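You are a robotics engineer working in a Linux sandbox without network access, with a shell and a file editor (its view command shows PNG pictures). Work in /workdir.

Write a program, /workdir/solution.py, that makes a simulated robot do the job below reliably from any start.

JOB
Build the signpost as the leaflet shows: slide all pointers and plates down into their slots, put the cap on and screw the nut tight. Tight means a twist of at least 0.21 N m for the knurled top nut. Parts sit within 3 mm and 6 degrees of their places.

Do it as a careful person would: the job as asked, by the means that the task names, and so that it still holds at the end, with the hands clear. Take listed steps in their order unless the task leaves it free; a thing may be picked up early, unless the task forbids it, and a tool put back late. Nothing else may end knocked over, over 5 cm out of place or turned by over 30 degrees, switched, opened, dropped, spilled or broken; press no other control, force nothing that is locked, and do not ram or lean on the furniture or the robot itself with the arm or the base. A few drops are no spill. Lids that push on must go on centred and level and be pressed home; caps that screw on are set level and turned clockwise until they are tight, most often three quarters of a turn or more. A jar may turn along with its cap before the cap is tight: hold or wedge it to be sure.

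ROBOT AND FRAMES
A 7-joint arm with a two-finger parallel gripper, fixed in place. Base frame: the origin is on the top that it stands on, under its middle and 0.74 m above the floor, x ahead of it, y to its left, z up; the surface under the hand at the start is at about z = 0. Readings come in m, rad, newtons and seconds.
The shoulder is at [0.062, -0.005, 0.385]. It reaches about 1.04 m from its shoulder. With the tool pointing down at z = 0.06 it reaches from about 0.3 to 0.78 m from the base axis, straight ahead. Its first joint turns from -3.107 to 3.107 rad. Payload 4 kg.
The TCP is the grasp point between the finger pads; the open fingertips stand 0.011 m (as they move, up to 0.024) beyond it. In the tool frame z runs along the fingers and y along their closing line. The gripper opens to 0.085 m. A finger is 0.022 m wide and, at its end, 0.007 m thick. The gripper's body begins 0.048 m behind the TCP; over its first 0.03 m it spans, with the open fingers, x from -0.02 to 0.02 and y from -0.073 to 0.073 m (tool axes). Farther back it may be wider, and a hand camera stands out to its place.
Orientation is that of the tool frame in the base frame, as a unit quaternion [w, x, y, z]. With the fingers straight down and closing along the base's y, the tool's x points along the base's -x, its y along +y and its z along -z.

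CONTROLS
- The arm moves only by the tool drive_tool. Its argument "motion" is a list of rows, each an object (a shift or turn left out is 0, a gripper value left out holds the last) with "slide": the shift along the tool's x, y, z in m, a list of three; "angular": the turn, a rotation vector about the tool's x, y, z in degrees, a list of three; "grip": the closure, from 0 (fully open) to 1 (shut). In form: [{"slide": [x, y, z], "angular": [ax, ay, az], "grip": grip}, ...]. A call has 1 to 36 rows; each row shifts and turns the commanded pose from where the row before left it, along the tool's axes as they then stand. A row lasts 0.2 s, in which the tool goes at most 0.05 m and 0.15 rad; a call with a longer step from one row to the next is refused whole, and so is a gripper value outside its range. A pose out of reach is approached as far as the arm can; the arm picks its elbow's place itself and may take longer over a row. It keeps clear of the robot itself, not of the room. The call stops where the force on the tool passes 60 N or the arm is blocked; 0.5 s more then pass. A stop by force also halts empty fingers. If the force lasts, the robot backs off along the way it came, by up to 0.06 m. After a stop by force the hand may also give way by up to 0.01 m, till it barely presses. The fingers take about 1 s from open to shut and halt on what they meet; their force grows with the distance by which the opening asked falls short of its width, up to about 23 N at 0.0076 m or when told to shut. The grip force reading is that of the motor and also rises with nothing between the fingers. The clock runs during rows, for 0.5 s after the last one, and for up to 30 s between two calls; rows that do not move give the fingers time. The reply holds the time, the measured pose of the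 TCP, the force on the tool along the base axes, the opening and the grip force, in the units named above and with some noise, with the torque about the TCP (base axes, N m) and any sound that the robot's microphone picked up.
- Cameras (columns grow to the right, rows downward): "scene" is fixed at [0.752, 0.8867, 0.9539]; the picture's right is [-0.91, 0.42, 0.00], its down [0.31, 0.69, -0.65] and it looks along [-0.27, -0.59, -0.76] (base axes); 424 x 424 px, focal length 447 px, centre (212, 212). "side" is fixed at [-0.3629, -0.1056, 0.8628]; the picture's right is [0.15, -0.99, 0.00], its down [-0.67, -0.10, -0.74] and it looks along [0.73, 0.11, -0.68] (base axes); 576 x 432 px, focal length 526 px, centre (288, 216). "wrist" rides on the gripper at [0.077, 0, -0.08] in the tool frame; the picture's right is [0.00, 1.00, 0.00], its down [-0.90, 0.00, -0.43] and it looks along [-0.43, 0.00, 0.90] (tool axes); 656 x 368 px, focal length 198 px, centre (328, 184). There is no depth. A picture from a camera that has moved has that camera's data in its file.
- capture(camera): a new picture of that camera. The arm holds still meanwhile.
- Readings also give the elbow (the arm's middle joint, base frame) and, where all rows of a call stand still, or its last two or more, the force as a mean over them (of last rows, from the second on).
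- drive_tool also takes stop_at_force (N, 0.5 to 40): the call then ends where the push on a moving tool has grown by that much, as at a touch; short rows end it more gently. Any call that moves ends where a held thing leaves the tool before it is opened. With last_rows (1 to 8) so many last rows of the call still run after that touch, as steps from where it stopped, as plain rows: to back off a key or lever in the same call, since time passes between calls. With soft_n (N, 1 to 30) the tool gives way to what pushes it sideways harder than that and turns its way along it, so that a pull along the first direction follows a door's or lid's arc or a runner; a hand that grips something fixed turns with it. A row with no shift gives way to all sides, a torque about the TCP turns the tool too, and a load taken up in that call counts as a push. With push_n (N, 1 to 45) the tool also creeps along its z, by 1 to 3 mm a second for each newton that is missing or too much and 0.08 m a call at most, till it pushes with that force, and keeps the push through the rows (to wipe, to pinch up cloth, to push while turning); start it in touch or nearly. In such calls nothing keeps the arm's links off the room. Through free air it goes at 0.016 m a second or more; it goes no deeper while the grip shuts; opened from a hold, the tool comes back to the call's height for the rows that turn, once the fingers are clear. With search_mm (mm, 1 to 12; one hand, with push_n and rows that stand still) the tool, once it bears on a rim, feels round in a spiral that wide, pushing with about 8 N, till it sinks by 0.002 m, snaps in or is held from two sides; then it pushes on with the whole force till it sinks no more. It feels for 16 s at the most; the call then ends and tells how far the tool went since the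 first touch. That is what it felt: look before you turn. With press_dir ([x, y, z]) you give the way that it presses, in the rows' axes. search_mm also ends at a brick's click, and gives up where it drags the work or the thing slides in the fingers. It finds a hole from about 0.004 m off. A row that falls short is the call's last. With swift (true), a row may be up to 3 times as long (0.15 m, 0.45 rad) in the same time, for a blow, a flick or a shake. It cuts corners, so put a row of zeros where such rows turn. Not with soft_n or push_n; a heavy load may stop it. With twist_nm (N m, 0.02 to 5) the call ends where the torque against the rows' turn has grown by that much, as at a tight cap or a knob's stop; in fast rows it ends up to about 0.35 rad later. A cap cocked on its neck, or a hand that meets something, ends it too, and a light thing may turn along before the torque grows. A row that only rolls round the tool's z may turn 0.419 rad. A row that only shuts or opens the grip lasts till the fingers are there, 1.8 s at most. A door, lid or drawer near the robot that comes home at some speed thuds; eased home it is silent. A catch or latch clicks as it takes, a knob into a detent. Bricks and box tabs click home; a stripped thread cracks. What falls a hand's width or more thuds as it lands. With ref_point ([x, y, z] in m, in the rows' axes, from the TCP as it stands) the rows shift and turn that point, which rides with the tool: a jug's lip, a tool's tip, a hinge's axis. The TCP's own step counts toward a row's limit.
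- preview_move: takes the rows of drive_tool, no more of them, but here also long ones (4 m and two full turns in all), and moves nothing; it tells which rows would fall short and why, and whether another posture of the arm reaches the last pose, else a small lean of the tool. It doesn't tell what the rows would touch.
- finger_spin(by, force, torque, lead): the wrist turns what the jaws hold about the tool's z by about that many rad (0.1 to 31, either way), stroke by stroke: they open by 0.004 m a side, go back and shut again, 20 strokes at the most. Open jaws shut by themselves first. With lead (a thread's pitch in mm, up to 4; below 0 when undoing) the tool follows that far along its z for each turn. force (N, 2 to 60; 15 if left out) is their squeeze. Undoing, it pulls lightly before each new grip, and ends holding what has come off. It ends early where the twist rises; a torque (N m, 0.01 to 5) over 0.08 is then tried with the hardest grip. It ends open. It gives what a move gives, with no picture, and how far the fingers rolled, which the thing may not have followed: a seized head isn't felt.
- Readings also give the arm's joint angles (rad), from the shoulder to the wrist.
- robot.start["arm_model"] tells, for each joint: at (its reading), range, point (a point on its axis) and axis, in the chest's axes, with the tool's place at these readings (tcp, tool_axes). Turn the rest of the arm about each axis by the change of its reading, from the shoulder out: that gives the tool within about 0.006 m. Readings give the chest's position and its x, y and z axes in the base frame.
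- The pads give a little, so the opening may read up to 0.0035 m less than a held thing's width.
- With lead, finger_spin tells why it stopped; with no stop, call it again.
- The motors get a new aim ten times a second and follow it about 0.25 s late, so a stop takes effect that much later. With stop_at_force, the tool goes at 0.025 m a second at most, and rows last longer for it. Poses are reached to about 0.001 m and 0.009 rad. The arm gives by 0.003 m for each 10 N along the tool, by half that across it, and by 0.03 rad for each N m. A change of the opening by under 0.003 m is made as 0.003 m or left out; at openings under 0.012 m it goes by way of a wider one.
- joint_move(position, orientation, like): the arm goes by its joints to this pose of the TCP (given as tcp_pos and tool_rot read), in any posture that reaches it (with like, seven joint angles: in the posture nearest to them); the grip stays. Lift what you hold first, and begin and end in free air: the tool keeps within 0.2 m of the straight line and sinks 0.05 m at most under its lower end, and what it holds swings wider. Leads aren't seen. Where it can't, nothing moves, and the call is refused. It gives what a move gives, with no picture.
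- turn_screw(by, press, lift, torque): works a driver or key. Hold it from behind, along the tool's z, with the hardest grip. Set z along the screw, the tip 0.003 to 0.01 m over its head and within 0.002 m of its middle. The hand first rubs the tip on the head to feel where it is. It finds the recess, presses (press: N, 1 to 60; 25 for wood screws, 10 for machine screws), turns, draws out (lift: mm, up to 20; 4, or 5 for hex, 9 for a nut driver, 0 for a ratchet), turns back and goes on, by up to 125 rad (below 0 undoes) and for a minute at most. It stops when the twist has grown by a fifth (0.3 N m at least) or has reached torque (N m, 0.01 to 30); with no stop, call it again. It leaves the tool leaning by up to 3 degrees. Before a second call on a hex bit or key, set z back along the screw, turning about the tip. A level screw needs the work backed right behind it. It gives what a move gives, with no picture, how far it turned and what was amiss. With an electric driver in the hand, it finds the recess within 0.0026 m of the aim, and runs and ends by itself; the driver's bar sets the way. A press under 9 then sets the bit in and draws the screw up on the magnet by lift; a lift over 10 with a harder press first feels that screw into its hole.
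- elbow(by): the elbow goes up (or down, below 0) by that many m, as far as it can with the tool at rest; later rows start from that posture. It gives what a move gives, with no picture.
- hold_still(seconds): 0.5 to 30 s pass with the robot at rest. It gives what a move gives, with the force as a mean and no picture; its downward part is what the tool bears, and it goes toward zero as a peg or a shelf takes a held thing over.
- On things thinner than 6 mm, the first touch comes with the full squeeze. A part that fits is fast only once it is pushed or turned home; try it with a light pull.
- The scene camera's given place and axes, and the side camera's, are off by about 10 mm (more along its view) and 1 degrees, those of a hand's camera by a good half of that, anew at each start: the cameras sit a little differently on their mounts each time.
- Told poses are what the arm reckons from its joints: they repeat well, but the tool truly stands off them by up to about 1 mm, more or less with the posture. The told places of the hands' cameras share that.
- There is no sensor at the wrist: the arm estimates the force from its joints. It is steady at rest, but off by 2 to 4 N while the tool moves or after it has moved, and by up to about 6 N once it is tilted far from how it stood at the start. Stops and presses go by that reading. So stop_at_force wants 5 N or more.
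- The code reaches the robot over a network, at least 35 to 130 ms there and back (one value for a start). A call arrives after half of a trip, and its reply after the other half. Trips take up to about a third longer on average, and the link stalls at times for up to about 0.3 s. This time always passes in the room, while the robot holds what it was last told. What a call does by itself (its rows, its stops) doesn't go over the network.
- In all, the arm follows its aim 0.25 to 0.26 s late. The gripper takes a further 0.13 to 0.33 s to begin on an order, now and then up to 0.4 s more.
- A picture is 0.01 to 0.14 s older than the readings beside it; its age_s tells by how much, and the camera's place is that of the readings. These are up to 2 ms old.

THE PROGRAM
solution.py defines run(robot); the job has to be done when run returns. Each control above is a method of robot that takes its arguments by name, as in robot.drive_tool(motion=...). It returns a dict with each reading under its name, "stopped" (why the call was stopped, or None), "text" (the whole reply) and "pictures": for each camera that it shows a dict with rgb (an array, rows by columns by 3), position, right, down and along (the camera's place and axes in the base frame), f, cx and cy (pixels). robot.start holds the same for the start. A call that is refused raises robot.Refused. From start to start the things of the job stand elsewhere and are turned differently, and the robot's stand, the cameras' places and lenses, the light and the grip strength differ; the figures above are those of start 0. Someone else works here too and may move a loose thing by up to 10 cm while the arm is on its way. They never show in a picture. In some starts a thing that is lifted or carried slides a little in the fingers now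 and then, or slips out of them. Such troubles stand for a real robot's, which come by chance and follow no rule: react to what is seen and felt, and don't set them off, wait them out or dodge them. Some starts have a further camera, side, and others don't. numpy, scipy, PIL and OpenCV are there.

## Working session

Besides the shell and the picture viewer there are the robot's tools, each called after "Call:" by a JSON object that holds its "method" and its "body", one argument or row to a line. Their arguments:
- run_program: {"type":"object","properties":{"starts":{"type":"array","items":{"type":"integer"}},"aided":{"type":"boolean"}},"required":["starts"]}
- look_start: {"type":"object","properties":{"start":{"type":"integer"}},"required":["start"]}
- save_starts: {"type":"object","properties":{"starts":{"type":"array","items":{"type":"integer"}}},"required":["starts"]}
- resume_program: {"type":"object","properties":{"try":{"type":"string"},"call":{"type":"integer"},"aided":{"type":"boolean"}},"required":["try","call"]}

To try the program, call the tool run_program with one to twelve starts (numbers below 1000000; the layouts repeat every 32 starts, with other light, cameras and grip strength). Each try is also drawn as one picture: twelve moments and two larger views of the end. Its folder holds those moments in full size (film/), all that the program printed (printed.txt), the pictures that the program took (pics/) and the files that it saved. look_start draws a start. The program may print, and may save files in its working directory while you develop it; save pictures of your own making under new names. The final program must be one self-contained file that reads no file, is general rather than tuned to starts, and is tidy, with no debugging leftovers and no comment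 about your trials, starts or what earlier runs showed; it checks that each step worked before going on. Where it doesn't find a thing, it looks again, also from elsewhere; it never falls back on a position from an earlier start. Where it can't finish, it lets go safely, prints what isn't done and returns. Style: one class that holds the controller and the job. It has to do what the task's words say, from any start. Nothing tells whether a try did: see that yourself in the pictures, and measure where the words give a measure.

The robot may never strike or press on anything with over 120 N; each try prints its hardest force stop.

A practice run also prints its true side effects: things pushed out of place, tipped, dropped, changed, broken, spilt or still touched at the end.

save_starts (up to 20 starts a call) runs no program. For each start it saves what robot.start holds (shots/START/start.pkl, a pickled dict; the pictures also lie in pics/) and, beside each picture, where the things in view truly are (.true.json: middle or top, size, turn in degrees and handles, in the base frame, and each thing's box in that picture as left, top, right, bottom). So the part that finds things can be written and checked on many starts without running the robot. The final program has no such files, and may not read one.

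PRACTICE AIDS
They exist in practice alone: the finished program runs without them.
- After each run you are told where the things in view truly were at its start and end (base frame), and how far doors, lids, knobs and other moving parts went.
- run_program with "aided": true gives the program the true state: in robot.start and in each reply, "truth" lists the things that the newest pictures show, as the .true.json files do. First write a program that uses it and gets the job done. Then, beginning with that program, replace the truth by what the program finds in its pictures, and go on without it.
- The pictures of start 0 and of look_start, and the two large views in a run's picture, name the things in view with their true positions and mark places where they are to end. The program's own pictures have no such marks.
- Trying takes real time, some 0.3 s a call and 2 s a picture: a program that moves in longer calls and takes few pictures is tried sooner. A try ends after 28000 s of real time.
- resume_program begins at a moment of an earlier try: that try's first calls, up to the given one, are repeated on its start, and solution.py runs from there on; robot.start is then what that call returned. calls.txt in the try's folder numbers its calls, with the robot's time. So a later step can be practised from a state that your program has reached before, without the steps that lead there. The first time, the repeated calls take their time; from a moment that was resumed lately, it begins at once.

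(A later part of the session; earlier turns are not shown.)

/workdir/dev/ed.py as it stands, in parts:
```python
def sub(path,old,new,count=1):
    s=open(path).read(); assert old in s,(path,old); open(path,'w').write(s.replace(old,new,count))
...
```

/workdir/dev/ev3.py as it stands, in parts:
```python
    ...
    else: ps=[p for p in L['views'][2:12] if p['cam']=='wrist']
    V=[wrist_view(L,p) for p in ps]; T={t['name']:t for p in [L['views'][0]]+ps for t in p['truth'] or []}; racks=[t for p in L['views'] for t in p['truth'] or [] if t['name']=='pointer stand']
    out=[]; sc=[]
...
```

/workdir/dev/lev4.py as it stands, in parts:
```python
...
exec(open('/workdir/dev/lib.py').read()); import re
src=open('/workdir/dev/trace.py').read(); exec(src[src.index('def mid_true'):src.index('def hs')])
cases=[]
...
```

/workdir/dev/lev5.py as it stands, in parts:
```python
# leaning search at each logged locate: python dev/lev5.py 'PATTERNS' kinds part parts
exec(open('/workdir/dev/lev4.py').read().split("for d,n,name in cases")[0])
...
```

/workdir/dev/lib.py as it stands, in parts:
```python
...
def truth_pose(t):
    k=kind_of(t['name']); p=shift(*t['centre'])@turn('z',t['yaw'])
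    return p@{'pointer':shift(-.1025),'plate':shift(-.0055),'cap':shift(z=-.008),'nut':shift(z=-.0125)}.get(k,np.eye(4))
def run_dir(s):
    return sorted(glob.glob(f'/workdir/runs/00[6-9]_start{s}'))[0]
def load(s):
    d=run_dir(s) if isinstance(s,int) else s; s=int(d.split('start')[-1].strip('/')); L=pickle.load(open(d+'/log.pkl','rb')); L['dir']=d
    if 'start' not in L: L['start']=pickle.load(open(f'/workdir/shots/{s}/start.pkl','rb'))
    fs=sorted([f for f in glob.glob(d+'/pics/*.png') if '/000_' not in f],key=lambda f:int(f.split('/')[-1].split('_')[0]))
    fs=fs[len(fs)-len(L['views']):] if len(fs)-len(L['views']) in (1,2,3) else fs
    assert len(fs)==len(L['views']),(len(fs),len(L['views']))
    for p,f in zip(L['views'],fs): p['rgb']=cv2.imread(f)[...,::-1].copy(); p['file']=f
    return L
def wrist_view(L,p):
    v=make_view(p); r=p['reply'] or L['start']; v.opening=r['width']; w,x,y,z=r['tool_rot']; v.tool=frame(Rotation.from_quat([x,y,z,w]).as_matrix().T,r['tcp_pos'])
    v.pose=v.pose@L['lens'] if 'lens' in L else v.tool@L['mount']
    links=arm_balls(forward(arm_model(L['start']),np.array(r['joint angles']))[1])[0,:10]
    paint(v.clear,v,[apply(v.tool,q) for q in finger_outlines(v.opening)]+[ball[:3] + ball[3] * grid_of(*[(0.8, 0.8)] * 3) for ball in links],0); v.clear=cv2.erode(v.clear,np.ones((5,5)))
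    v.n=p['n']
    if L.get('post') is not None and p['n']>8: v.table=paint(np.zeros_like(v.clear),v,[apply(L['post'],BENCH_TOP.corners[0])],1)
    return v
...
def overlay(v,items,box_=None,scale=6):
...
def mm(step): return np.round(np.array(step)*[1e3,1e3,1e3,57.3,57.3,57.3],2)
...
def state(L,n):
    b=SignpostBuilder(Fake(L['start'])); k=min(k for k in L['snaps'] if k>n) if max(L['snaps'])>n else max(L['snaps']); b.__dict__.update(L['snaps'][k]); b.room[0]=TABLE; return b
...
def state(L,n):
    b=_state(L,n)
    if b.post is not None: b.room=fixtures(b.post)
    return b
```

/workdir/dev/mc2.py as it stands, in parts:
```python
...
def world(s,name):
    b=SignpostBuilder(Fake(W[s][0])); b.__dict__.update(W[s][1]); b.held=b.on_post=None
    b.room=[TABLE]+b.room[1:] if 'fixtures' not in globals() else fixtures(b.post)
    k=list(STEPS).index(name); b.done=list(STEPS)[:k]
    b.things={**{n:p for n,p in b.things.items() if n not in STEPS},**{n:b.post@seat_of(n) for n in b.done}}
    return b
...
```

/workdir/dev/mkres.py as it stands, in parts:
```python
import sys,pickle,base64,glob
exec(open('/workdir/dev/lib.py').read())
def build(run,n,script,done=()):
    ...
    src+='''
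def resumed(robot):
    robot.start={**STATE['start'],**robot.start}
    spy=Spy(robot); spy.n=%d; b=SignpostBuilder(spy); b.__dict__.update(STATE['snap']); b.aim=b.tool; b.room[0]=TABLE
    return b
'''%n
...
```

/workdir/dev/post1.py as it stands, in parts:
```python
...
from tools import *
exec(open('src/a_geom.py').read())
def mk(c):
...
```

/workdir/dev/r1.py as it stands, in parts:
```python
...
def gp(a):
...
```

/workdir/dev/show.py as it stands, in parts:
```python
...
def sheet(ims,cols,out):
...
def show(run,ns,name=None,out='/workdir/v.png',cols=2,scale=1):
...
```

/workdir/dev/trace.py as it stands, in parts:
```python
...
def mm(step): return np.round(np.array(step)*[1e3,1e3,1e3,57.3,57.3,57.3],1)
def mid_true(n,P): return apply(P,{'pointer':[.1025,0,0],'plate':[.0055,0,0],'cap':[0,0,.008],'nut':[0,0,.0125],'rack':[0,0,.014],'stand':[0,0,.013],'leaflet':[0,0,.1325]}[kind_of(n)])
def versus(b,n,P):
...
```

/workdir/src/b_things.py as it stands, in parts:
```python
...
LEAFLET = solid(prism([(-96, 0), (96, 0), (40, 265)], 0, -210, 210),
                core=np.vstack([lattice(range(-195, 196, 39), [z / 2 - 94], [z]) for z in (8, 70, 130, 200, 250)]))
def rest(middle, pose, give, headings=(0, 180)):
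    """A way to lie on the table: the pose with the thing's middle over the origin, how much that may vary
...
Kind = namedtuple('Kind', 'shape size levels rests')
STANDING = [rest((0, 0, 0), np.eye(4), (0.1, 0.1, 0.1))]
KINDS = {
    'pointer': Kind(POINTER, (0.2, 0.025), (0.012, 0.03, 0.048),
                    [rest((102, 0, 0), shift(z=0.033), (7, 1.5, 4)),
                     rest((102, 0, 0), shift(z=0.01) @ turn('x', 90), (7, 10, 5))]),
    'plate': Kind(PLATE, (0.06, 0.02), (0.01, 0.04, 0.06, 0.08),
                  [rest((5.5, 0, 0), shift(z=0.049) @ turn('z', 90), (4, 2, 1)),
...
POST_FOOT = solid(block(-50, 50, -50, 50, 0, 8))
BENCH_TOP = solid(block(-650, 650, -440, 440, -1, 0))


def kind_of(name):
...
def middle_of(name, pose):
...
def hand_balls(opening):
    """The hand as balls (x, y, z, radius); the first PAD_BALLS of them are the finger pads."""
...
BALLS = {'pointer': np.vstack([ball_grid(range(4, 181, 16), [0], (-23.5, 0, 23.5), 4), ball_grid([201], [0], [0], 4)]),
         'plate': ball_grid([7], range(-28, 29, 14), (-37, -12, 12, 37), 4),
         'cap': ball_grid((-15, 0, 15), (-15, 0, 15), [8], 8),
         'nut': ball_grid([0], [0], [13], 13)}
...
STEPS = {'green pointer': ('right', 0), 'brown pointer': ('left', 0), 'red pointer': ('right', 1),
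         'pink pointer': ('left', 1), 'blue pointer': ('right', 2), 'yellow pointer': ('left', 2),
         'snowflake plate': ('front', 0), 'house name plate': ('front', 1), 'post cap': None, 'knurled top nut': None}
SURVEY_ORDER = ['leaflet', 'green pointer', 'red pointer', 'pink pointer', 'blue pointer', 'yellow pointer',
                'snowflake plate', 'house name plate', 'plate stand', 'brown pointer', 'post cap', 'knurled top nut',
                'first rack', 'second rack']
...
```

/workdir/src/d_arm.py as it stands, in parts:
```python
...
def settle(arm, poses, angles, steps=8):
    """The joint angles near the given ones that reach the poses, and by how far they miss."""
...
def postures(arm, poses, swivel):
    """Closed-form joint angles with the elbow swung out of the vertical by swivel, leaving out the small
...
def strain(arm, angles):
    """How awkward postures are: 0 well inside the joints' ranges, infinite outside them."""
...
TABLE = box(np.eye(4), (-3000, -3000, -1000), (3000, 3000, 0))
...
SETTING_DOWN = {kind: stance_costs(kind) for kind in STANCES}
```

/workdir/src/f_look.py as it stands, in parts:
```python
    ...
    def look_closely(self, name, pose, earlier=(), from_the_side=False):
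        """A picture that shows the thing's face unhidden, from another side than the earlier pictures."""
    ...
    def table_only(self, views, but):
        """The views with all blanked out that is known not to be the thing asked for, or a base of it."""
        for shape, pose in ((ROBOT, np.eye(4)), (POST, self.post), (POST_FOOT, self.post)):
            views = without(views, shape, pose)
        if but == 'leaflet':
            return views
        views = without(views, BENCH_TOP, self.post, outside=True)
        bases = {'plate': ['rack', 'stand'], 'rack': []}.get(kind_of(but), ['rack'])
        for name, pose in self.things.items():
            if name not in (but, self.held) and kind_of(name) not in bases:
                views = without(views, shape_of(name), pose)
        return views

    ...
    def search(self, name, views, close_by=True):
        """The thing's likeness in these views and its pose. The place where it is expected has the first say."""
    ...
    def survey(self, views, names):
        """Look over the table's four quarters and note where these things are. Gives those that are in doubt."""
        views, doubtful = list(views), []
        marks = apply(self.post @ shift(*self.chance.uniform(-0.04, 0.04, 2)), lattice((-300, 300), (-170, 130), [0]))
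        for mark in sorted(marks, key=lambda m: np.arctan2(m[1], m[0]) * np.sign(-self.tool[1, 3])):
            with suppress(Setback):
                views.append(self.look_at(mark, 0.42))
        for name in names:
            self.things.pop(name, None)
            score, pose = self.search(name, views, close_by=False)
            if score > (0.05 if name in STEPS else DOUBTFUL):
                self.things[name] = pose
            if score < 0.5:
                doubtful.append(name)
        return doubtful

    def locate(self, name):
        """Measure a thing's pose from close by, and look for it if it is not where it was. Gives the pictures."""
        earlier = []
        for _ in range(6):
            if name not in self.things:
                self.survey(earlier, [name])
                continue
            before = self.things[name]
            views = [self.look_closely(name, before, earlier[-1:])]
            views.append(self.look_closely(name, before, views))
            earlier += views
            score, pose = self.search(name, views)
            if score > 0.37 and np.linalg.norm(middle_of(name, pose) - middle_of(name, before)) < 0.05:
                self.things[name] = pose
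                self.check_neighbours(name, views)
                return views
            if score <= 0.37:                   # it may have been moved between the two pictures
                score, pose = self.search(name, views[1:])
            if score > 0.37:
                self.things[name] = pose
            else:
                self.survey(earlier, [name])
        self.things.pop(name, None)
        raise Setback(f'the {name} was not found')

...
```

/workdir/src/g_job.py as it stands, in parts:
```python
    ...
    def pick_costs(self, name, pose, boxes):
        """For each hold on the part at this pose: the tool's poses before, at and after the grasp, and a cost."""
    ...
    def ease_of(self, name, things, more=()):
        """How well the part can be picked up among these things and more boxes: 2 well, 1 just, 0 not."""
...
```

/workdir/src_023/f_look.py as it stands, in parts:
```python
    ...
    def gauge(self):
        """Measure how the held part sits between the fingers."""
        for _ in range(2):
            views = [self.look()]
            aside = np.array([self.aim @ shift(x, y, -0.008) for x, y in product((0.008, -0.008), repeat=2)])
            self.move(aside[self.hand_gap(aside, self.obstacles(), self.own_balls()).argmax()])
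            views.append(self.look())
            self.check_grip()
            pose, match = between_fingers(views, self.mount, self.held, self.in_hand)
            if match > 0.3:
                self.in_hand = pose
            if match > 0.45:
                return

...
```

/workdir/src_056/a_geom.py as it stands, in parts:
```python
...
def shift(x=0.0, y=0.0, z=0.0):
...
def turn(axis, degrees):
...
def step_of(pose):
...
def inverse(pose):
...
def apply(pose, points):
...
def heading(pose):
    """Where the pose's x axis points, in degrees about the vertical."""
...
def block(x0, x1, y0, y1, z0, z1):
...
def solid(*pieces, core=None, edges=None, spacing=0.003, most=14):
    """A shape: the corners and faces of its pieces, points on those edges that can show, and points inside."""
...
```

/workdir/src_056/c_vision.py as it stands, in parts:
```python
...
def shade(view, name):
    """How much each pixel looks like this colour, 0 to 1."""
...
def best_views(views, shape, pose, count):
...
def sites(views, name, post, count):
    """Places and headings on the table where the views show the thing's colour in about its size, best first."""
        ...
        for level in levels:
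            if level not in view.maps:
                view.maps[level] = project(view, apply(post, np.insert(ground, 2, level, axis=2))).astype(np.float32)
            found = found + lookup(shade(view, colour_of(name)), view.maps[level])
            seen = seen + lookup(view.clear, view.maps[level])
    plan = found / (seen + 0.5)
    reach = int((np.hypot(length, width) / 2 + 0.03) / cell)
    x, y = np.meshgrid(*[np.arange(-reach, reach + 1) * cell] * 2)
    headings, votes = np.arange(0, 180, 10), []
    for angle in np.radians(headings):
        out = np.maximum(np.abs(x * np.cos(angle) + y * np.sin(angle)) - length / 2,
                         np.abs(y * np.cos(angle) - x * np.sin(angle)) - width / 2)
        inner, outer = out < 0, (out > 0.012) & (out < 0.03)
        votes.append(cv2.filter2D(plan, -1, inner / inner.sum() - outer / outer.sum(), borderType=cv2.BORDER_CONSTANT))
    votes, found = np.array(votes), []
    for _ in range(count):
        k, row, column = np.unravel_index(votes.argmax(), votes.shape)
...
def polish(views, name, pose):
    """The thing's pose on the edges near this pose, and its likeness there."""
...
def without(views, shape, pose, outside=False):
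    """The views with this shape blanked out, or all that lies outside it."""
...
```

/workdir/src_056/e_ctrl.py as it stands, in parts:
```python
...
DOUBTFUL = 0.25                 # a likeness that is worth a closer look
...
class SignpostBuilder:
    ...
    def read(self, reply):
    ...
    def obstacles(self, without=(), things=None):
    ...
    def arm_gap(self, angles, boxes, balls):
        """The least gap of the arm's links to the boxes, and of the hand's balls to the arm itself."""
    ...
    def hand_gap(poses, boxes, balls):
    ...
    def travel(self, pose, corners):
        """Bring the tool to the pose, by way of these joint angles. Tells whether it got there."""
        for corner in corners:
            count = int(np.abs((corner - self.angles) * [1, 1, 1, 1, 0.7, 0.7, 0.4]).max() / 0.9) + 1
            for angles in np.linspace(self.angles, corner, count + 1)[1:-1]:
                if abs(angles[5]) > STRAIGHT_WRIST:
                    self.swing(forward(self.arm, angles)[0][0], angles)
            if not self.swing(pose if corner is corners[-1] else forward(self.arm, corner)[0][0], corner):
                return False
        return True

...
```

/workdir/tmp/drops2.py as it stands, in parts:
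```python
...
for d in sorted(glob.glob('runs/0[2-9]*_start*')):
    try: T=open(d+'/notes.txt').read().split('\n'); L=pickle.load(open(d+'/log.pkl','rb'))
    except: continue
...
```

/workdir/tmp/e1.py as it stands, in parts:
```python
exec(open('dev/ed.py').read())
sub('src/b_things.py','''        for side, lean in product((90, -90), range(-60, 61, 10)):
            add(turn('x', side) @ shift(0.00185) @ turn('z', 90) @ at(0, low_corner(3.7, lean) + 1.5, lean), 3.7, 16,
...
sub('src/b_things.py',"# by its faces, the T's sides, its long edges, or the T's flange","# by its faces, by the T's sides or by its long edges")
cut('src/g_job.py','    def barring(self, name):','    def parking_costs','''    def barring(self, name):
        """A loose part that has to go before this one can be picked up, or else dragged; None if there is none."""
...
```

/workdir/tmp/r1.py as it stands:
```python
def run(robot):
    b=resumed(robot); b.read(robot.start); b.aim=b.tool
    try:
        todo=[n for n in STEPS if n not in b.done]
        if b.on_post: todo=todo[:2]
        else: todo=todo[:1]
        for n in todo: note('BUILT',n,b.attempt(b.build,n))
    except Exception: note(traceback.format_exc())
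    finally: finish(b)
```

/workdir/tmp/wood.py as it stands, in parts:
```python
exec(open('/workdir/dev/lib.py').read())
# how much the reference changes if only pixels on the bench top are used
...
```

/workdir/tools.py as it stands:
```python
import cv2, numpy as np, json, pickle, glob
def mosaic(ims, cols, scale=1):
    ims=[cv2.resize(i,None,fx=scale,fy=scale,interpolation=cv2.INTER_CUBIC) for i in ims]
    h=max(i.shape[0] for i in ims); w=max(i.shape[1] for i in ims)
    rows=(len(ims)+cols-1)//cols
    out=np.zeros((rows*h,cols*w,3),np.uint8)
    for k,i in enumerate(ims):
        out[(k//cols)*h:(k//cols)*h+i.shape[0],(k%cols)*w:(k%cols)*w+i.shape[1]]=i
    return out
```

```bash
cd /workdir && export OMP_NUM_THREADS=1 OPENBLAS_NUM_THREADS=1 && cat > tmp/a.py <<'EOF'
exec(open('dev/mc2.py').read().split("if __name__=='__main__':\n  for s")[0])
name='knurled top nut'; K=KINDS['nut']
def case(s,kk):
    rng=np.random.default_rng(s)
    for k in range(kk+1):
        b=world(s,name)
        while 1:
            xy=rng.uniform(-1,1,2)*[.28,.1]; r=rng.integers(len(K.rests))
            P=b.post@shift(*xy)@turn('z',rng.uniform(0,360))@K.rests[r].pose
            rng.random()
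            P[2,3]-=apply(P,np.vstack(K.shape.corners))[:,2].min()
            if b.hand_gap(P[None],[x for x in b.obstacles([name]) if x is not TABLE],BALLS['nut'])[0]>.001: break
    b.things[name]=P; return b
for s,k in ((6,0),(12,0),(12,1),(26,1),(1,5),(5,1),(15,3),(23,0),(23,3),(23,5),(27,2)):
    b=case(s,k); I=inverse(b.post); boxes=b.obstacles([name])
    ch,co=b.pick_costs(name,b.things[name],boxes); co+=SETTING_DOWN['nut'].min(0); ok=np.isfinite(co)
    res=[]
    if ok.any():
      for sw in (0,.35,-.35,.7,-.7,1.05,-1.05,1.4,-1.4,1.8,-1.8):
        A=postures(b.arm,ch[ok].reshape(-1,4,4),sw); ex,miss=settle(b.arm,ch[ok].reshape(-1,4,4),A)
        f=((miss<5e-4)&np.isfinite(strain(b.arm,ex))); g=b.arm_gap(ex,boxes,hand_balls(.05))>.008
        res.append('%d/%d'%((f&g).reshape(-1,3).all(1).sum(),f.reshape(-1,3).all(1).sum()))
    print(s,k,'nut',apply(I,middle_of(name,b.things[name]))[:2].round(2),'base',middle_of(name,b.things[name])[:2].round(2),'robot',apply(I,[0,0,0])[:2].round(2),'holds',ok.sum(),*res)
EOF
python tmp/a.py
```

```text
6 0 nut [0.07 0.03] base [0.57 0.37] robot [-0.5  -0.34] holds 10 0/0 0/0 0/0 0/0 0/0 0/0 0/0 0/0 0/0 0/0 0/0
12 0 nut [-0.14  0.09] base [0.17 0.01] robot [-0.15  0.26] holds 2 0/0 0/0 0/0 0/0 0/0 0/0 0/0 0/0 0/0 0/0 0/0
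12 1 nut [-0.15  0.03] base [ 0.23 -0.  ] robot [-0.15  0.26] holds 0
26 1 nut [0.24 0.09] base [0.74 0.43] robot [-0.5  -0.34] holds 48 0/0 0/0 0/0 0/0 0/0 0/0 0/0 0/0 0/0 0/0 0/0
1 5 nut [0.07 0.06] base [0.57 0.39] robot [-0.5  -0.34] holds 7 0/0 0/0 0/0 0/0 0/0 0/0 0/0 0/0 0/0 0/0 0/0
5 1 nut [-0.07 -0.02] base [0.28 0.08] robot [-0.15  0.26] holds 0
15 3 nut [-0.27  0.08] base [ 0.15 -0.04] robot [-0.35  0.21] holds 0
23 0 nut [0.11 0.03] base [0.18 0.21] robot [-0.1   0.21] holds 0
23 3 nut [0.07 0.05] base [0.16 0.17] robot [-0.1   0.21] holds 0
23 5 nut [-0.14  0.02] base [ 0.18 -0.04] robot [-0.1   0.21] holds 0
27 2 nut [ 0.25 -0.02] base [ 0.25 -0.32] robot [ 0.5  -0.34] holds 0
```

```bash
cd /workdir && export OMP_NUM_THREADS=1 OPENBLAS_NUM_THREADS=1 && cat > tmp/e.py <<'EOF'
exec(open('dev/ed.py').read())
A,B,D,E,F,G,C='src/a_geom.py','src/b_things.py','src/d_arm.py','src/e_ctrl.py','src/f_look.py','src/g_job.py','src/c_vision.py'
sub(E,"""        for corner in corners:
            count = int(np.abs((corner - self.angles) * [1, 1, 1, 1, 0.7, 0.7, 0.4]).max() / 0.9) + 1
""","""        leg = 0.1 if self.held == 'knurled top nut' else 0.9        # slowly with what would roll far if it fell
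        for corner in corners:
            count = int(np.abs((corner - self.angles) * [1, 1, 1, 1, 0.7, 0.7, 0.4]).max() / leg) + 1
""")
sub(F,"""            views = [self.look_closely(name, before, earlier[-1:])]
            views.append(self.look_closely(name, before, views))
""","""            try:
                views = [self.look_closely(name, before, earlier[-1:])]
                views.append(self.look_closely(name, before, views))
            except Setback:                     # a place that can't be looked at is likely a false find
                del self.things[name]
                raise
""")
EOF
python tmp/e.py; timeout 570 python dev/mc2.py 0 2 2 cap,yellow,house > tmp/N0.txt & timeout 570 python dev/mc2.py 1 2 2 cap,yellow,house > tmp/N1.txt; wait; for k in post yell hous; do echo $k $(cat tmp/N0.txt tmp/N1.txt | grep -c $k) $(cat tmp/N0.txt tmp/N1.txt | grep $k | grep -c drag); done;  cat tmp/N0.txt tmp/N1.txt | grep -E 'NOTHING|LOOP' | cut -c1-160
```

```text
post 56 19
yell 56 15
hous 54 21
# 4 yell 0 [-0.18  0.02] r0.32 rest 1 drag at x102 by [-0.005  0.03 ] lean 25 cost 4.8 (19s) -> NOTHING
# 6 yell 0 [0.21 0.03] r0.79 rest 1 NOTHING
# 6 yell 1 [ 0.21 -0.  ] r0.78 rest 1 NOTHING
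# 10 yell 1 [-0.2   0.08] r0.23 rest 1 NOTHING
# 12 post 0 [-0.14  0.09] r0.17 rest 0 NOTHING
# 12 post 1 [-0.15  0.03] r0.23 rest 0 drag at x4 by [0.03  0.026] lean 50 cost 8.5 (16s) -> drag at x-35 by [-0.008  0.039] lean 50 cost 8.7 (14s) -> NOTHING
# 20 hous 1 [0.22 0.02] r0.80 rest 1 drag at x8 by [-0.017  0.036] lean 50 cost 9.1 (8s) -> NOTHING
# 3 post 0 [-0.23 -0.05] r0.29 rest 0 drag at x37 by [ 0.068 -0.018] lean 25 cost 2.5 (11s) -> NOTHING
# 23 post 0 [0.11 0.03] r0.28 rest 0 NOTHING
# 29 post 1 [-0.15  0.06] r0.15 rest 0 NOTHING
# 29 hous 1 [-0.11 -0.  ] r0.22 rest 1 NOTHING
```

```bash
cd /workdir && export OMP_NUM_THREADS=1 OPENBLAS_NUM_THREADS=1 && cat > dev/sv.py <<'EOF'
# python dev/sv.py 'PATTERNS' part variant : the first survey again
exec(open('/workdir/dev/lib.py').read()); import re
src=open('/workdir/dev/trace.py').read(); exec(src[src.index('def mid_true'):src.index('def hs')])
exec(sys.argv[3])
for d in sorted(sum((glob.glob('/workdir/runs/'+p) for p in sys.argv[1].split()),[]))[int(sys.argv[2])::2]:
    L=load(d); n=int(re.search(r'\] (\d+) survey',open(d+'/notes.txt').read()).group(1))
    b=state(L,n-1); b.things={}; L['mount']=b.mount; ps=[p for p in L['views'] if p['n']<=n and p['cam']=='wrist']
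    ps=ps[-9:]; vs=[wrist_view(L,p) for p in ps]; T=[t for p in ps for t in p['truth'] or []]; out=[]
    for name in SURVEY_ORDER:
        sc,P=b.search(name,vs,close_by=False)
        if sc>(0.05 if name in STEPS else DOUBTFUL): b.things[name]=P
        c=[t for t in T if t['name']==(name if 'rack' not in name else 'pointer stand')]
        e=min(np.linalg.norm(mid_true(name,P)-t['centre']) for t in c) if P is not None and c else 9
        if e>.015 or sc<.4: out.append('%s %.2f %.0f'%(name[:5],sc,e*1000))
    print(d[14:],' | '.join(out),flush=True)
EOF
V="BENCH_TOP = solid(block(-650, 650, -440, 460, -1, 25))"
(python dev/sv.py '052_* 056_*' 0 'pass' > tmp/A0.txt; python dev/sv.py '052_* 056_*' 0 "$V" > tmp/B0.txt) & (python dev/sv.py '052_* 056_*' 1 'pass' > tmp/A1.txt; python dev/sv.py '052_* 056_*' 1 "$V" > tmp/B1.txt); wait; paste <(cat tmp/A?.txt | sort) <(cat tmp/B?.txt | sort | cut -d' ' -f2- | sed 's/^/   ==> /')
```

```text
Still running in the background as job /tmp/bash_jobs.1000/c37d6b076134 (pid 14231).
```

```bash
cat /tmp/bash_jobs.1000/c37d6b076134/stdout /tmp/bash_jobs.1000/c37d6b076134/stderr
```

```text
052_start111 leafl 0.28 88	   ==> leafl 0.28 88
052_start112 house 0.39 3 | brown 0.07 483	   ==> house 0.38 1 | brown 0.13 395
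052_start113 	   ==> green 0.71 614
052_start114 brown 0.35 10	   ==> 
052_start115 	   ==> brown 0.20 711
052_start116 	   ==> 
052_start117 brown 0.38 3	   ==> 
052_start118 	   ==> 
052_start119 	   ==> 
052_start120 	   ==> secon 0.39 5
052_start121 leafl 0.47 48 | house 0.36 3	   ==> leafl 0.47 48 | house 0.37 3
052_start122 secon 0.39 7	   ==> 
056_start123 	   ==> 
056_start124 	   ==> 
056_start125 	   ==> brown 0.13 15
056_start126 house 0.36 2	   ==> house 0.37 1
056_start127 	   ==> green 0.78 536 | secon 0.40 10
056_start128 	   ==> 
056_start129 	   ==> 
056_start130 	   ==> 
056_start131 	   ==> 
056_start143 leafl 0.41 53	   ==> leafl 0.50 30
056_start147 	   ==> 
056_start151 	   ==> brown 0.36 7
```

```bash
cd /workdir && grep -h -o -H -E '\| leafl[^|]*' runs/0[2-5]*/notes.txt | cut -c1-120; ls -d runs/0[2-5]*start* | wc -l
```

```text
runs/021_start0/notes.txt:| leafl d[ 3 -2  0] yaw0 tilt0/0 
runs/021_start1/notes.txt:| leafl d[-1  3 -1] yaw0 tilt0/0 
runs/021_start2/notes.txt:| leafl d[-3 -2 -1] yaw0 tilt0/0 
runs/021_start4/notes.txt:| leafl d[-2  1 -1] yaw-0 tilt0/0 
runs/021_start7/notes.txt:| leafl d[ 2 -1 -1] yaw-0 tilt0/0 
runs/021_start8/notes.txt:| leafl d[ 3 -2 -1] yaw1 tilt0/0 
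runs/022_start6/notes.txt:| leafl 0.48 d[ 60 -54   0] yaw-156 tilt0/0 
runs/030_start62/notes.txt:| leafl 0.45 d[ 38 -12  -1] yaw-171 tilt0/0 
runs/052_start111/notes.txt:| leafl 0.41 d[ 57 -27   0] yaw-175 tilt0/0
runs/052_start121/notes.txt:| leafl 0.47 d[ 5 36 -1] yaw170 tilt0/0 
128
```

```bash
cd /workdir && export OMP_NUM_THREADS=1 OPENBLAS_NUM_THREADS=1 && cat > tmp/a.py <<'EOF'
exec(open('dev/lib.py').read())
seen={}
for d in sorted(glob.glob('runs/0[2-5]*_start*')):
    s=int(d.split('start')[1])
    try: L=pickle.load(open(d+'/log.pkl','rb')); t=L['truth']['leaflet']
    except Exception: continue
    if L['post'] is None: continue
    P=inverse(L['post'])@truth_pose(t); seen[s%32]=(P[:2,3].round(2).tolist(),round(heading(P)))
print(seen)
EOF
python tmp/a.py
```

```text
{0: ([0.31, 0.31], 0), 1: ([0.24, 0.27], -3), 2: ([0.36, 0.32], 3), 4: ([0.3, 0.25], -2), 7: ([0.33, 0.28], -3), 8: ([0.27, 0.29], 4), 17: ([0.29, 0.31], -1), 19: ([0.25, 0.29], 0), 20: ([0.27, 0.22], 6), 23: ([0.35, 0.32], 2), 26: ([0.41, 0.25], 4), 3: ([0.34, 0.31], 3), 5: ([0.37, 0.3], 5), 6: ([0.3, 0.28], -9), 9: ([0.33, 0.27], 4), 12: ([0.32, 0.26], 14), 13: ([0.28, 0.26], 2), 10: ([0.38, 0.29], 1), 11: ([0.23, 0.26], -13), 14: ([0.41, 0.25], -1), 15: ([0.39, 0.26], -14), 16: ([0.36, 0.3], -1), 18: ([0.34, 0.31], 5), 21: ([0.29, 0.28], 7), 24: ([0.3, 0.3], 6), 25: ([0.35, 0.28], -12), 22: ([0.41, 0.27], 1), 27: ([0.33, 0.27], -1), 28: ([0.35, 0.26], 11), 29: ([0.31, 0.23], 0), 30: ([0.41, 0.27], -1), 31: ([0.35, 0.28], 0)}
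```

```bash
cd /workdir && export OMP_NUM_THREADS=1 OPENBLAS_NUM_THREADS=1 && cat > tmp/e.py <<'EOF'
exec(open('dev/ed.py').read())
A,B,D,E,F,G,C='src/a_geom.py','src/b_things.py','src/d_arm.py','src/e_ctrl.py','src/f_look.py','src/g_job.py','src/c_vision.py'
sub(B,"STANDING = [rest((0, 0, 0), np.eye(4), (0.1, 0.1, 0.1))]","STANDING = [rest((0, 0, 0), np.eye(4), (0.1, 0.1, 0.1), (-3, 3))]        # facing about as the post does")
sub(C,"headings, votes = np.arange(0, 180, 10), []","headings, votes = np.arange(-90, 90, 10), []")
sub(B,"""BENCH_TOP = solid(block(-650, 650, -440, 440, -1, 0))
""","""BENCH_TOP = solid(block(-650, 650, -440, 440, -1, 0))
ROLLING_SPACE = solid(block(-650, 650, -440, 460, -1, 25))      # the nut may roll right up to the wall
""")
sub(F,"views = without(views, BENCH_TOP, self.post, outside=True)","views = without(views, ROLLING_SPACE if kind_of(but) == 'nut' else BENCH_TOP, self.post, outside=True)")
EOF
python tmp/e.py; sed -i 's/^STANDING = .*/STANDING = [rest((0, 0, 0), np.eye(4), (0.1, 0.1, 0.1), (-3, 3))]/' src/b_things.py
(python dev/sv.py '052_start11[1-5] 052_start121 056_start14* 030_start62 022_start6' 0 'pass' > tmp/A0.txt) & (python dev/sv.py '052_start11[1-5] 052_start121 056_start14* 030_start62 022_start6' 1 'pass' > tmp/A1.txt); wait; cat tmp/A?.txt | sort
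cat > tmp/a.py <<'EOF'
exec(open('dev/mc2.py').read().split("if __name__=='__main__':\n  for s")[0])
name='knurled top nut'; K=KINDS['nut']
for s in sorted(W)[::3]:
    rng=np.random.default_rng(s)
    for y,r in ((.426,0),(.446,1)):
        b=world(s,name); x=rng.uniform(-.3,0)
        b.things[name]=b.post@shift(x,y)@turn('z',90*rng.integers(4))@K.rests[r].pose
        print(s,round(x,2),y,'r %.2f'%np.linalg.norm(b.things[name][:2,3]),b.ease_of(name,b.things))
EOF
python tmp/a.py
```

```text
022_start6 
030_start62 house 0.34 4
052_start111 leafl 0.28 87
052_start112 house 0.39 3 | brown 0.08 483
052_start113 
052_start114 brown 0.35 10
052_start115 
052_start121 house 0.37 3
056_start143 
056_start147 
0 -0.11 0.426 r 0.91 2
0 -0.29 0.446 r 1.05 0
3 -0.27 0.426 r 0.77 2
3 -0.06 0.446 r 0.81 2
6 -0.14 0.426 r 0.85 2
6 -0.19 0.446 r 0.84 1
9 -0.04 0.426 r 0.84 2
9 -0.12 0.446 r 0.90 1
12 -0.22 0.426 r 0.18 0
12 -0.24 0.446 r 0.20 0
15 -0.09 0.426 r 0.34 2
15 -0.2 0.446 r 0.29 0
18 -0.18 0.426 r 0.76 2
18 -0.22 0.446 r 0.76 1
21 -0.07 0.426 r 0.90 2
21 -0.09 0.446 r 0.91 1
24 -0.2 0.426 r 0.19 0
24 -0.13 0.446 r 0.25 0
27 -0.09 0.426 r 0.97 2
27 -0.26 0.446 r 1.11 0
30 -0.23 0.426 r 0.17 0
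30 -0.27 0.446 r 0.20 0
```

```bash
cd /workdir && export OMP_NUM_THREADS=1 OPENBLAS_NUM_THREADS=1 && cat > tmp/a.py <<'EOF'
exec(open('dev/show.py').read()); import re
d='runs/052_start111'; L=load(d); n=int(re.search(r'\] (\d+) survey',open(d+'/notes.txt').read()).group(1))
b=state(L,n-1); b.things={}; L['mount']=b.mount; ps=[p for p in L['views'] if p['n']<=n and p['cam']=='wrist'][-9:]
vs=[wrist_view(L,p) for p in ps]; T=truth_pose(L['truth']['leaflet'])@shift(z=-.1325)
w=b.table_only(vs,'leaflet')
print([ (mm(step_of(inverse(T)@s))) for s in sites(w,'leaflet',b.post,3)], polish(w,'leaflet',T)[0])
for k in range(4):
    sc,P=b.search('leaflet',vs,close_by=False); print(sc,mm(step_of(inverse(T)@P)))
ims=[]
for v in best_views(w,LEAFLET,T,3): ims+=[overlay(v,[(LEAFLET,T),(LEAFLET,P,(0,0,255))],None,1),cv2.cvtColor((shade(v,'white')*255).astype(np.uint8),cv2.COLOR_GRAY2BGR)]
sheet(ims,2,'v.png')
EOF
python tmp/a.py
```

```text
[array([47.89, 49.86, -0.5 ,  0.  ,  0.  , 35.76]), array([-54.01, -30.86,  -0.5 ,   0.  ,   0.  ,  55.77]), array([167.96,  11.01,  -0.5 ,   0.  ,   0.  , -74.24])] 0.3662610767764594
0.2821222069487581 [ 59.03  55.8   -0.5    0.    -0.01 -78.99]
0.2993725917649036 [ 68.24 -35.52  -0.51  -0.02  -0.05  21.47]
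0.2843034014892308 [ 44.29  64.24  -0.52  -0.02  -0.   -70.14]
0.29317695799912985 [ 70.35  72.23  -0.44  -0.03   0.01 -81.85]
```

View /workdir/v.png

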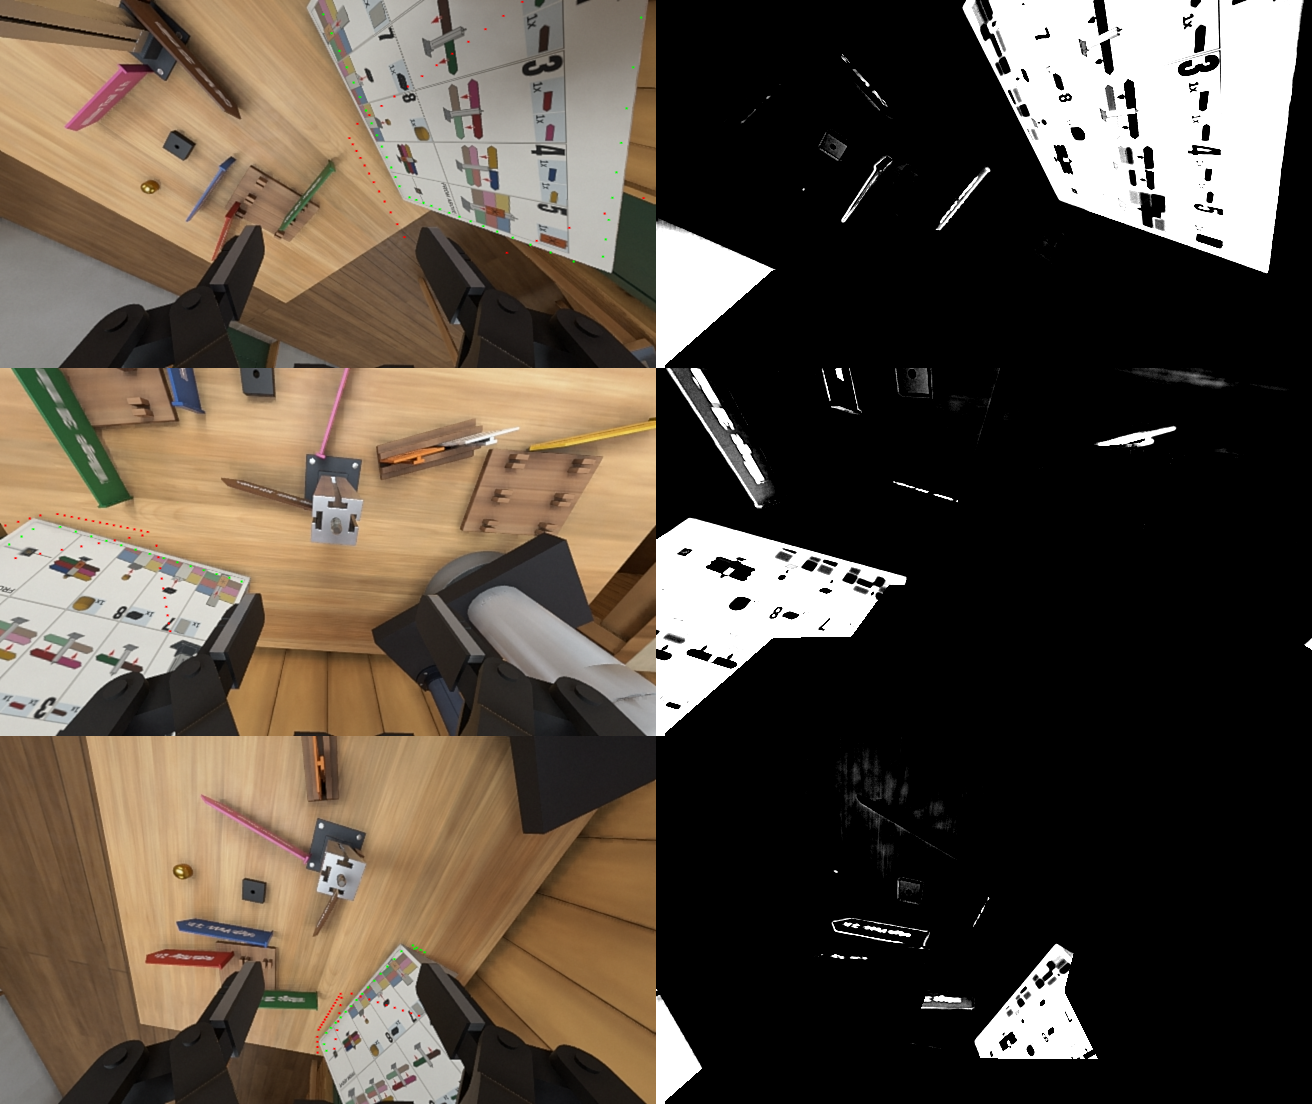

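```bash
cd /workdir && export OMP_NUM_THREADS=1 OPENBLAS_NUM_THREADS=1 && cat > tmp/e.py <<'EOF'
exec(open('dev/ed.py').read())
C='src/c_vision.py'
sub(C,"headings, votes = np.arange(-90, 90, 10), []","headings, votes = range(-20, 30, 10) if name == 'leaflet' else range(-90, 90, 10), []     # it faces the front")
EOF
python tmp/e.py; sed -i 's/^sheet.*/sheet(ims[:2],2,"v.png")/' tmp/a.py; python tmp/a.py
cat > tmp/lf.py <<'EOF'
exec(open('dev/lib.py').read()); import re
for d in sorted(glob.glob('runs/05[26]_*')+glob.glob('runs/033_*'))[int(sys.argv[1])::2]:
    L=load(d); n=int(re.search(r'\] (\d+) survey',open(d+'/notes.txt').read()).group(1))
    b=state(L,n-1); b.things={}; L['mount']=b.mount; ps=[p for p in L['views'] if p['n']<=n and p['cam']=='wrist'][-9:]
    vs=[wrist_view(L,p) for p in ps]; T=truth_pose(L['truth']['leaflet'])@shift(z=-.1325)
    sc,P=b.search('leaflet',vs,close_by=False); print(d[5:],'%.2f'%sc,mm(step_of(inverse(T)@P))[[0,1,5]].round(),'yaw',round(heading(inverse(b.post)@T)))
EOF
python tmp/lf.py 0 > tmp/A0.txt & python tmp/lf.py 1 > tmp/A1.txt; wait; cat tmp/A?.txt | sort
```

```text
[array([47.89, 49.86, -0.5 ,  0.  ,  0.  , 35.76]), array([ 57.79, -77.23,  -0.5 ,   0.  ,   0.  ,   5.76]), array([144.99, 129.22,  -0.5 ,   0.  ,   0.  ,  15.76])] 0.3662610767764594
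0.6952277096060839 [ 7.06 -9.59 -0.47  0.01  0.05  2.19]
0.6945202348316923 [ 7.21 -9.55 -0.46 -0.   -0.06  2.07]
0.6972967600197303 [ 7.24 -9.6  -0.56  0.   -0.02  2.17]
0.7095672890048326 [  6.91 -10.33  -0.53   0.04   0.     2.43]
033_start34 0.84 [ 1.  2. -1.] yaw 3
033_start36 0.75 [ 1.  2. -0.] yaw -2
033_start37 0.89 [ 2.  1. -1.] yaw 5
033_start41 0.76 [0. 3. 0.] yaw 4
033_start44 0.70 [-0.  2.  0.] yaw 14
033_start45 0.82 [-0.  1. -0.] yaw 2
033_start58 0.72 [ 2.  2. -0.] yaw 4
033_start64 0.39 [ -9. -22.  -9.] yaw 0
033_start65 0.83 [-4.  6.  1.] yaw -4
033_start67 0.83 [ 5. -1. -1.] yaw 3
033_start88 0.77 [-2.  3.  1.] yaw 6
033_start94 0.84 [1. 1. 0.] yaw -1
052_start111 0.70 [  7. -10.   2.] yaw -16
052_start112 0.79 [-0.  2.  0.] yaw -1
052_start113 0.80 [-1.  1.  0.] yaw -1
052_start114 0.78 [ 1.  1. -0.] yaw 5
052_start115 0.82 [ 0.  3. -0.] yaw 0
052_start116 0.74 [-1.  2.  1.] yaw 5
052_start117 0.78 [ 4.  2. -1.] yaw 8
052_start118 0.81 [ 1.  0. -0.] yaw 1
052_start119 0.88 [-0.  2.  0.] yaw 2
052_start120 0.77 [0. 0. 0.] yaw 6
052_start121 0.84 [-3.  1.  1.] yaw -13
052_start122 0.80 [-1.  2.  0.] yaw 4
056_start123 0.74 [ 4.  2. -1.] yaw 0
056_start124 0.76 [ 3. -2. -1.] yaw 11
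056_start125 0.71 [-0.  2.  0.] yaw 0
056_start126 0.79 [0. 0. 0.] yaw -1
056_start127 0.84 [-2.  0.  1.] yaw -1
056_start128 0.82 [1. 2. 0.] yaw 0
056_start129 0.74 [ 0.  1. -0.] yaw -3
056_start130 0.88 [ 0.  2. -1.] yaw 3
056_start131 0.82 [ 2.  1. -1.] yaw 3
056_start143 0.63 [-1.  3.  2.] yaw -14
056_start147 0.80 [-0.  2. -0.] yaw 0
056_start151 0.90 [ 0.  3. -0.] yaw 2
```

```bash
cd /workdir && export OMP_NUM_THREADS=1 OPENBLAS_NUM_THREADS=1 && cat > tmp/e.py <<'EOF'
exec(open('dev/ed.py').read())
F='src/f_look.py'
sub(F,"""            score, pose = self.search(name, views, close_by=False)
            if score > (0.05 if name in STEPS else DOUBTFUL):
                self.things[name] = pose
            if score < 0.5:
                doubtful.append(name)
""","""            for _ in range(2):
                score, pose = self.search(name, views, close_by=False)
                if score > (0.05 if name in STEPS else DOUBTFUL):
                    self.things[name] = pose
                if score > 0.5:
                    break
            else:
                doubtful.append(name)
""")
EOF
python tmp/e.py; sed -i "s/sorted(glob.glob('runs\/05\[26\]_\*')+glob.glob('runs\/033_\*'))/['runs\/033_start64']*4/; s/^    sc,P=b.search('leaflet',vs,close_by=False);/    b.things['leaflet']=b.search('leaflet',vs,close_by=False)[1]; sc,P=b.search('leaflet',vs,close_by=False);/" tmp/lf.py; python tmp/lf.py 0; awk 'length>120' src/*.py; python dev/mkres.py 056_start128 494 tmp/r1.py
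```

```text
snap 493 None ['green pointer', 'brown pointer', 'red pointer', 'pink pointer', 'blue pointer', 'yellow pointer', 'snowflake plate', 'house name plate', 'post cap']/workdir/tmp/lf.py:2: SyntaxWarning: 'int' object is not subscriptable; perhaps you missed a comma?
  for d in ['runs/033_start64']*4[int(sys.argv[1])::2]:
Traceback (most recent call last):
  File "/workdir/tmp/lf.py", line 2, in <module>
    for d in ['runs/033_start64']*4[int(sys.argv[1])::2]:
                                  ~^^^^^^^^^^^^^^^^^^^^^
TypeError: 'int' object is not subscriptable
```

Call:
{"method": "resume_program", "body": {
  "try": "056_start128",
  "call": 494,
  "aided": true
}}

```text
start 128: the program ran to its end; ended at 1643 s after 133 calls; force stops 0; side effects: none; picture: runs/057_start128/film.png
truly, at the start (base frame, m): yellow pointer middle [0.629, 0.472, 0.028], turned 58.0 degrees; pink pointer middle [0.64, 0.182, 0.028], turned -153.0 degrees; brown pointer middle [0.802, 0.343, 0.04], turned 46.0 degrees; blue pointer middle [0.414, -0.085, 0.028], turned 130.0 degrees; red pointer middle [0.348, 0.219, 0.028], turned 56.0 degrees; green pointer middle [0.19, -0.236, 0.028], turned 133.0 degrees; snowflake plate middle [0.497, 0.251, 0.051], turned 135.0 degrees; house name plate middle [0.56, 0.315, 0.051], turned 135.0 degrees; post cap middle [0.222, 0.199, 0.008], turned -7.0 degrees; knurled top nut middle [0.306, -0.249, 0.013], turned -120.0 degrees
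truly, at the end (base frame, m): yellow pointer middle [0.604, 0.194, 0.186], turned 45.0 degrees; pink pointer middle [0.604, 0.193, 0.131], turned 45.0 degrees; brown pointer middle [0.604, 0.194, 0.076], turned 45.0 degrees; blue pointer middle [0.443, 0.032, 0.186], turned -135.0 degrees; red pointer middle [0.442, 0.033, 0.131], turned -135.0 degrees; green pointer middle [0.443, 0.033, 0.076], turned -135.0 degrees; snowflake plate middle [0.512, 0.125, 0.091], turned 135.0 degrees; house name plate middle [0.511, 0.125, 0.174], turned 135.0 degrees; post cap middle [0.524, 0.113, 0.225], turned -135.0 degrees; knurled top nut middle [0.828, -0.186, 0.013], turned -83.0 degrees; leaflet middle [0.52, -0.325, 0.133], turned -135.0 degrees; pointer stand middle [0.794, 0.334, 0.014], turned -134.0 degrees
Setback: no hold on the knurled top nut was in reach.
Setback: no hold on the knurled top nut was in reach.
Setback: no hold on the knurled top nut was in reach.
Setback: no hold on the knurled top nut was in reach.
Setback: no hold on the knurled top nut was in reach.
Setback: no hold on the knurled top nut was in reach.
Setback: no hold on the knurled top nut was in reach.
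Setback: no hold on the knurled top nut was in reach.
Setback: no hold on the knurled top nut was in reach.
Setback: no hold on the knurled top nut was in reach.
Setback: no hold on the knurled top nut was in reach.
Setback: no hold on the knurled top nut was in reach.
Setback: no hold on the knurled top nut was in reach.
Setback: no hold on the knurled top nut was in reach.
Setback: no hold on the knurled top nut was in reach.
Setback: no hold on the knurled top nut was in reach.
Setback: no hold on the knurled top nut was in reach.
Setback: no hold on the knurled top nut was in reach.
Setback: no hold on the knurled top nut was in reach.
Setback: no hold on the knurled top nut was in reach.
```

```bash
cd /workdir && export OMP_NUM_THREADS=1 OPENBLAS_NUM_THREADS=1 && sed -i 's/b.room\[0\]=TABLE/b.room=fixtures(b.post)/' dev/mkres.py && sed -i "s/\*4\[int(sys.argv\[1\])::2\]/*3/" tmp/lf.py && python tmp/lf.py 0; python dev/mkres.py 056_start128 494 tmp/r1.py
```

```text
033_start64 0.79 [ 2.  2. -0.] yaw 0
033_start64 0.79 [ 2.  2. -0.] yaw 0
033_start64 0.79 [ 2.  2. -0.] yaw 0
snap 493 None ['green pointer', 'brown pointer', 'red pointer', 'pink pointer', 'blue pointer', 'yellow pointer', 'snowflake plate', 'house name plate', 'post cap']
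```

Call:
{"method": "resume_program", "body": {
  "try": "056_start128",
  "call": 494,
  "aided": true
}}

```text
start 128: the program ran to its end; ended at 1364 s after 138 calls; force stops 0; side effects: none; picture: runs/058_start128/film.png
truly, at the start (base frame, m): yellow pointer middle [0.629, 0.472, 0.028], turned 58.0 degrees; pink pointer middle [0.64, 0.182, 0.028], turned -153.0 degrees; brown pointer middle [0.802, 0.343, 0.04], turned 46.0 degrees; blue pointer middle [0.414, -0.085, 0.028], turned 130.0 degrees; red pointer middle [0.348, 0.219, 0.028], turned 56.0 degrees; green pointer middle [0.19, -0.236, 0.028], turned 133.0 degrees; snowflake plate middle [0.497, 0.251, 0.051], turned 135.0 degrees; house name plate middle [0.56, 0.315, 0.051], turned 135.0 degrees; post cap middle [0.222, 0.199, 0.008], turned -7.0 degrees; knurled top nut middle [0.306, -0.249, 0.013], turned -120.0 degrees
truly, at the end (base frame, m): yellow pointer middle [0.604, 0.194, 0.186], turned 45.0 degrees; pink pointer middle [0.604, 0.193, 0.131], turned 45.0 degrees; brown pointer middle [0.604, 0.194, 0.076], turned 45.0 degrees; blue pointer middle [0.443, 0.032, 0.186], turned -135.0 degrees; red pointer middle [0.442, 0.033, 0.131], turned -135.0 degrees; green pointer middle [0.443, 0.033, 0.076], turned -135.0 degrees; snowflake plate middle [0.512, 0.125, 0.091], turned 135.0 degrees; house name plate middle [0.511, 0.125, 0.174], turned 135.0 degrees; post cap middle [0.524, 0.113, 0.225], turned -135.0 degrees; knurled top nut middle [0.523, 0.113, 0.246], turned -60.0 degrees; plate stand middle [0.529, 0.283, 0.013], turned -135.0 degrees
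```

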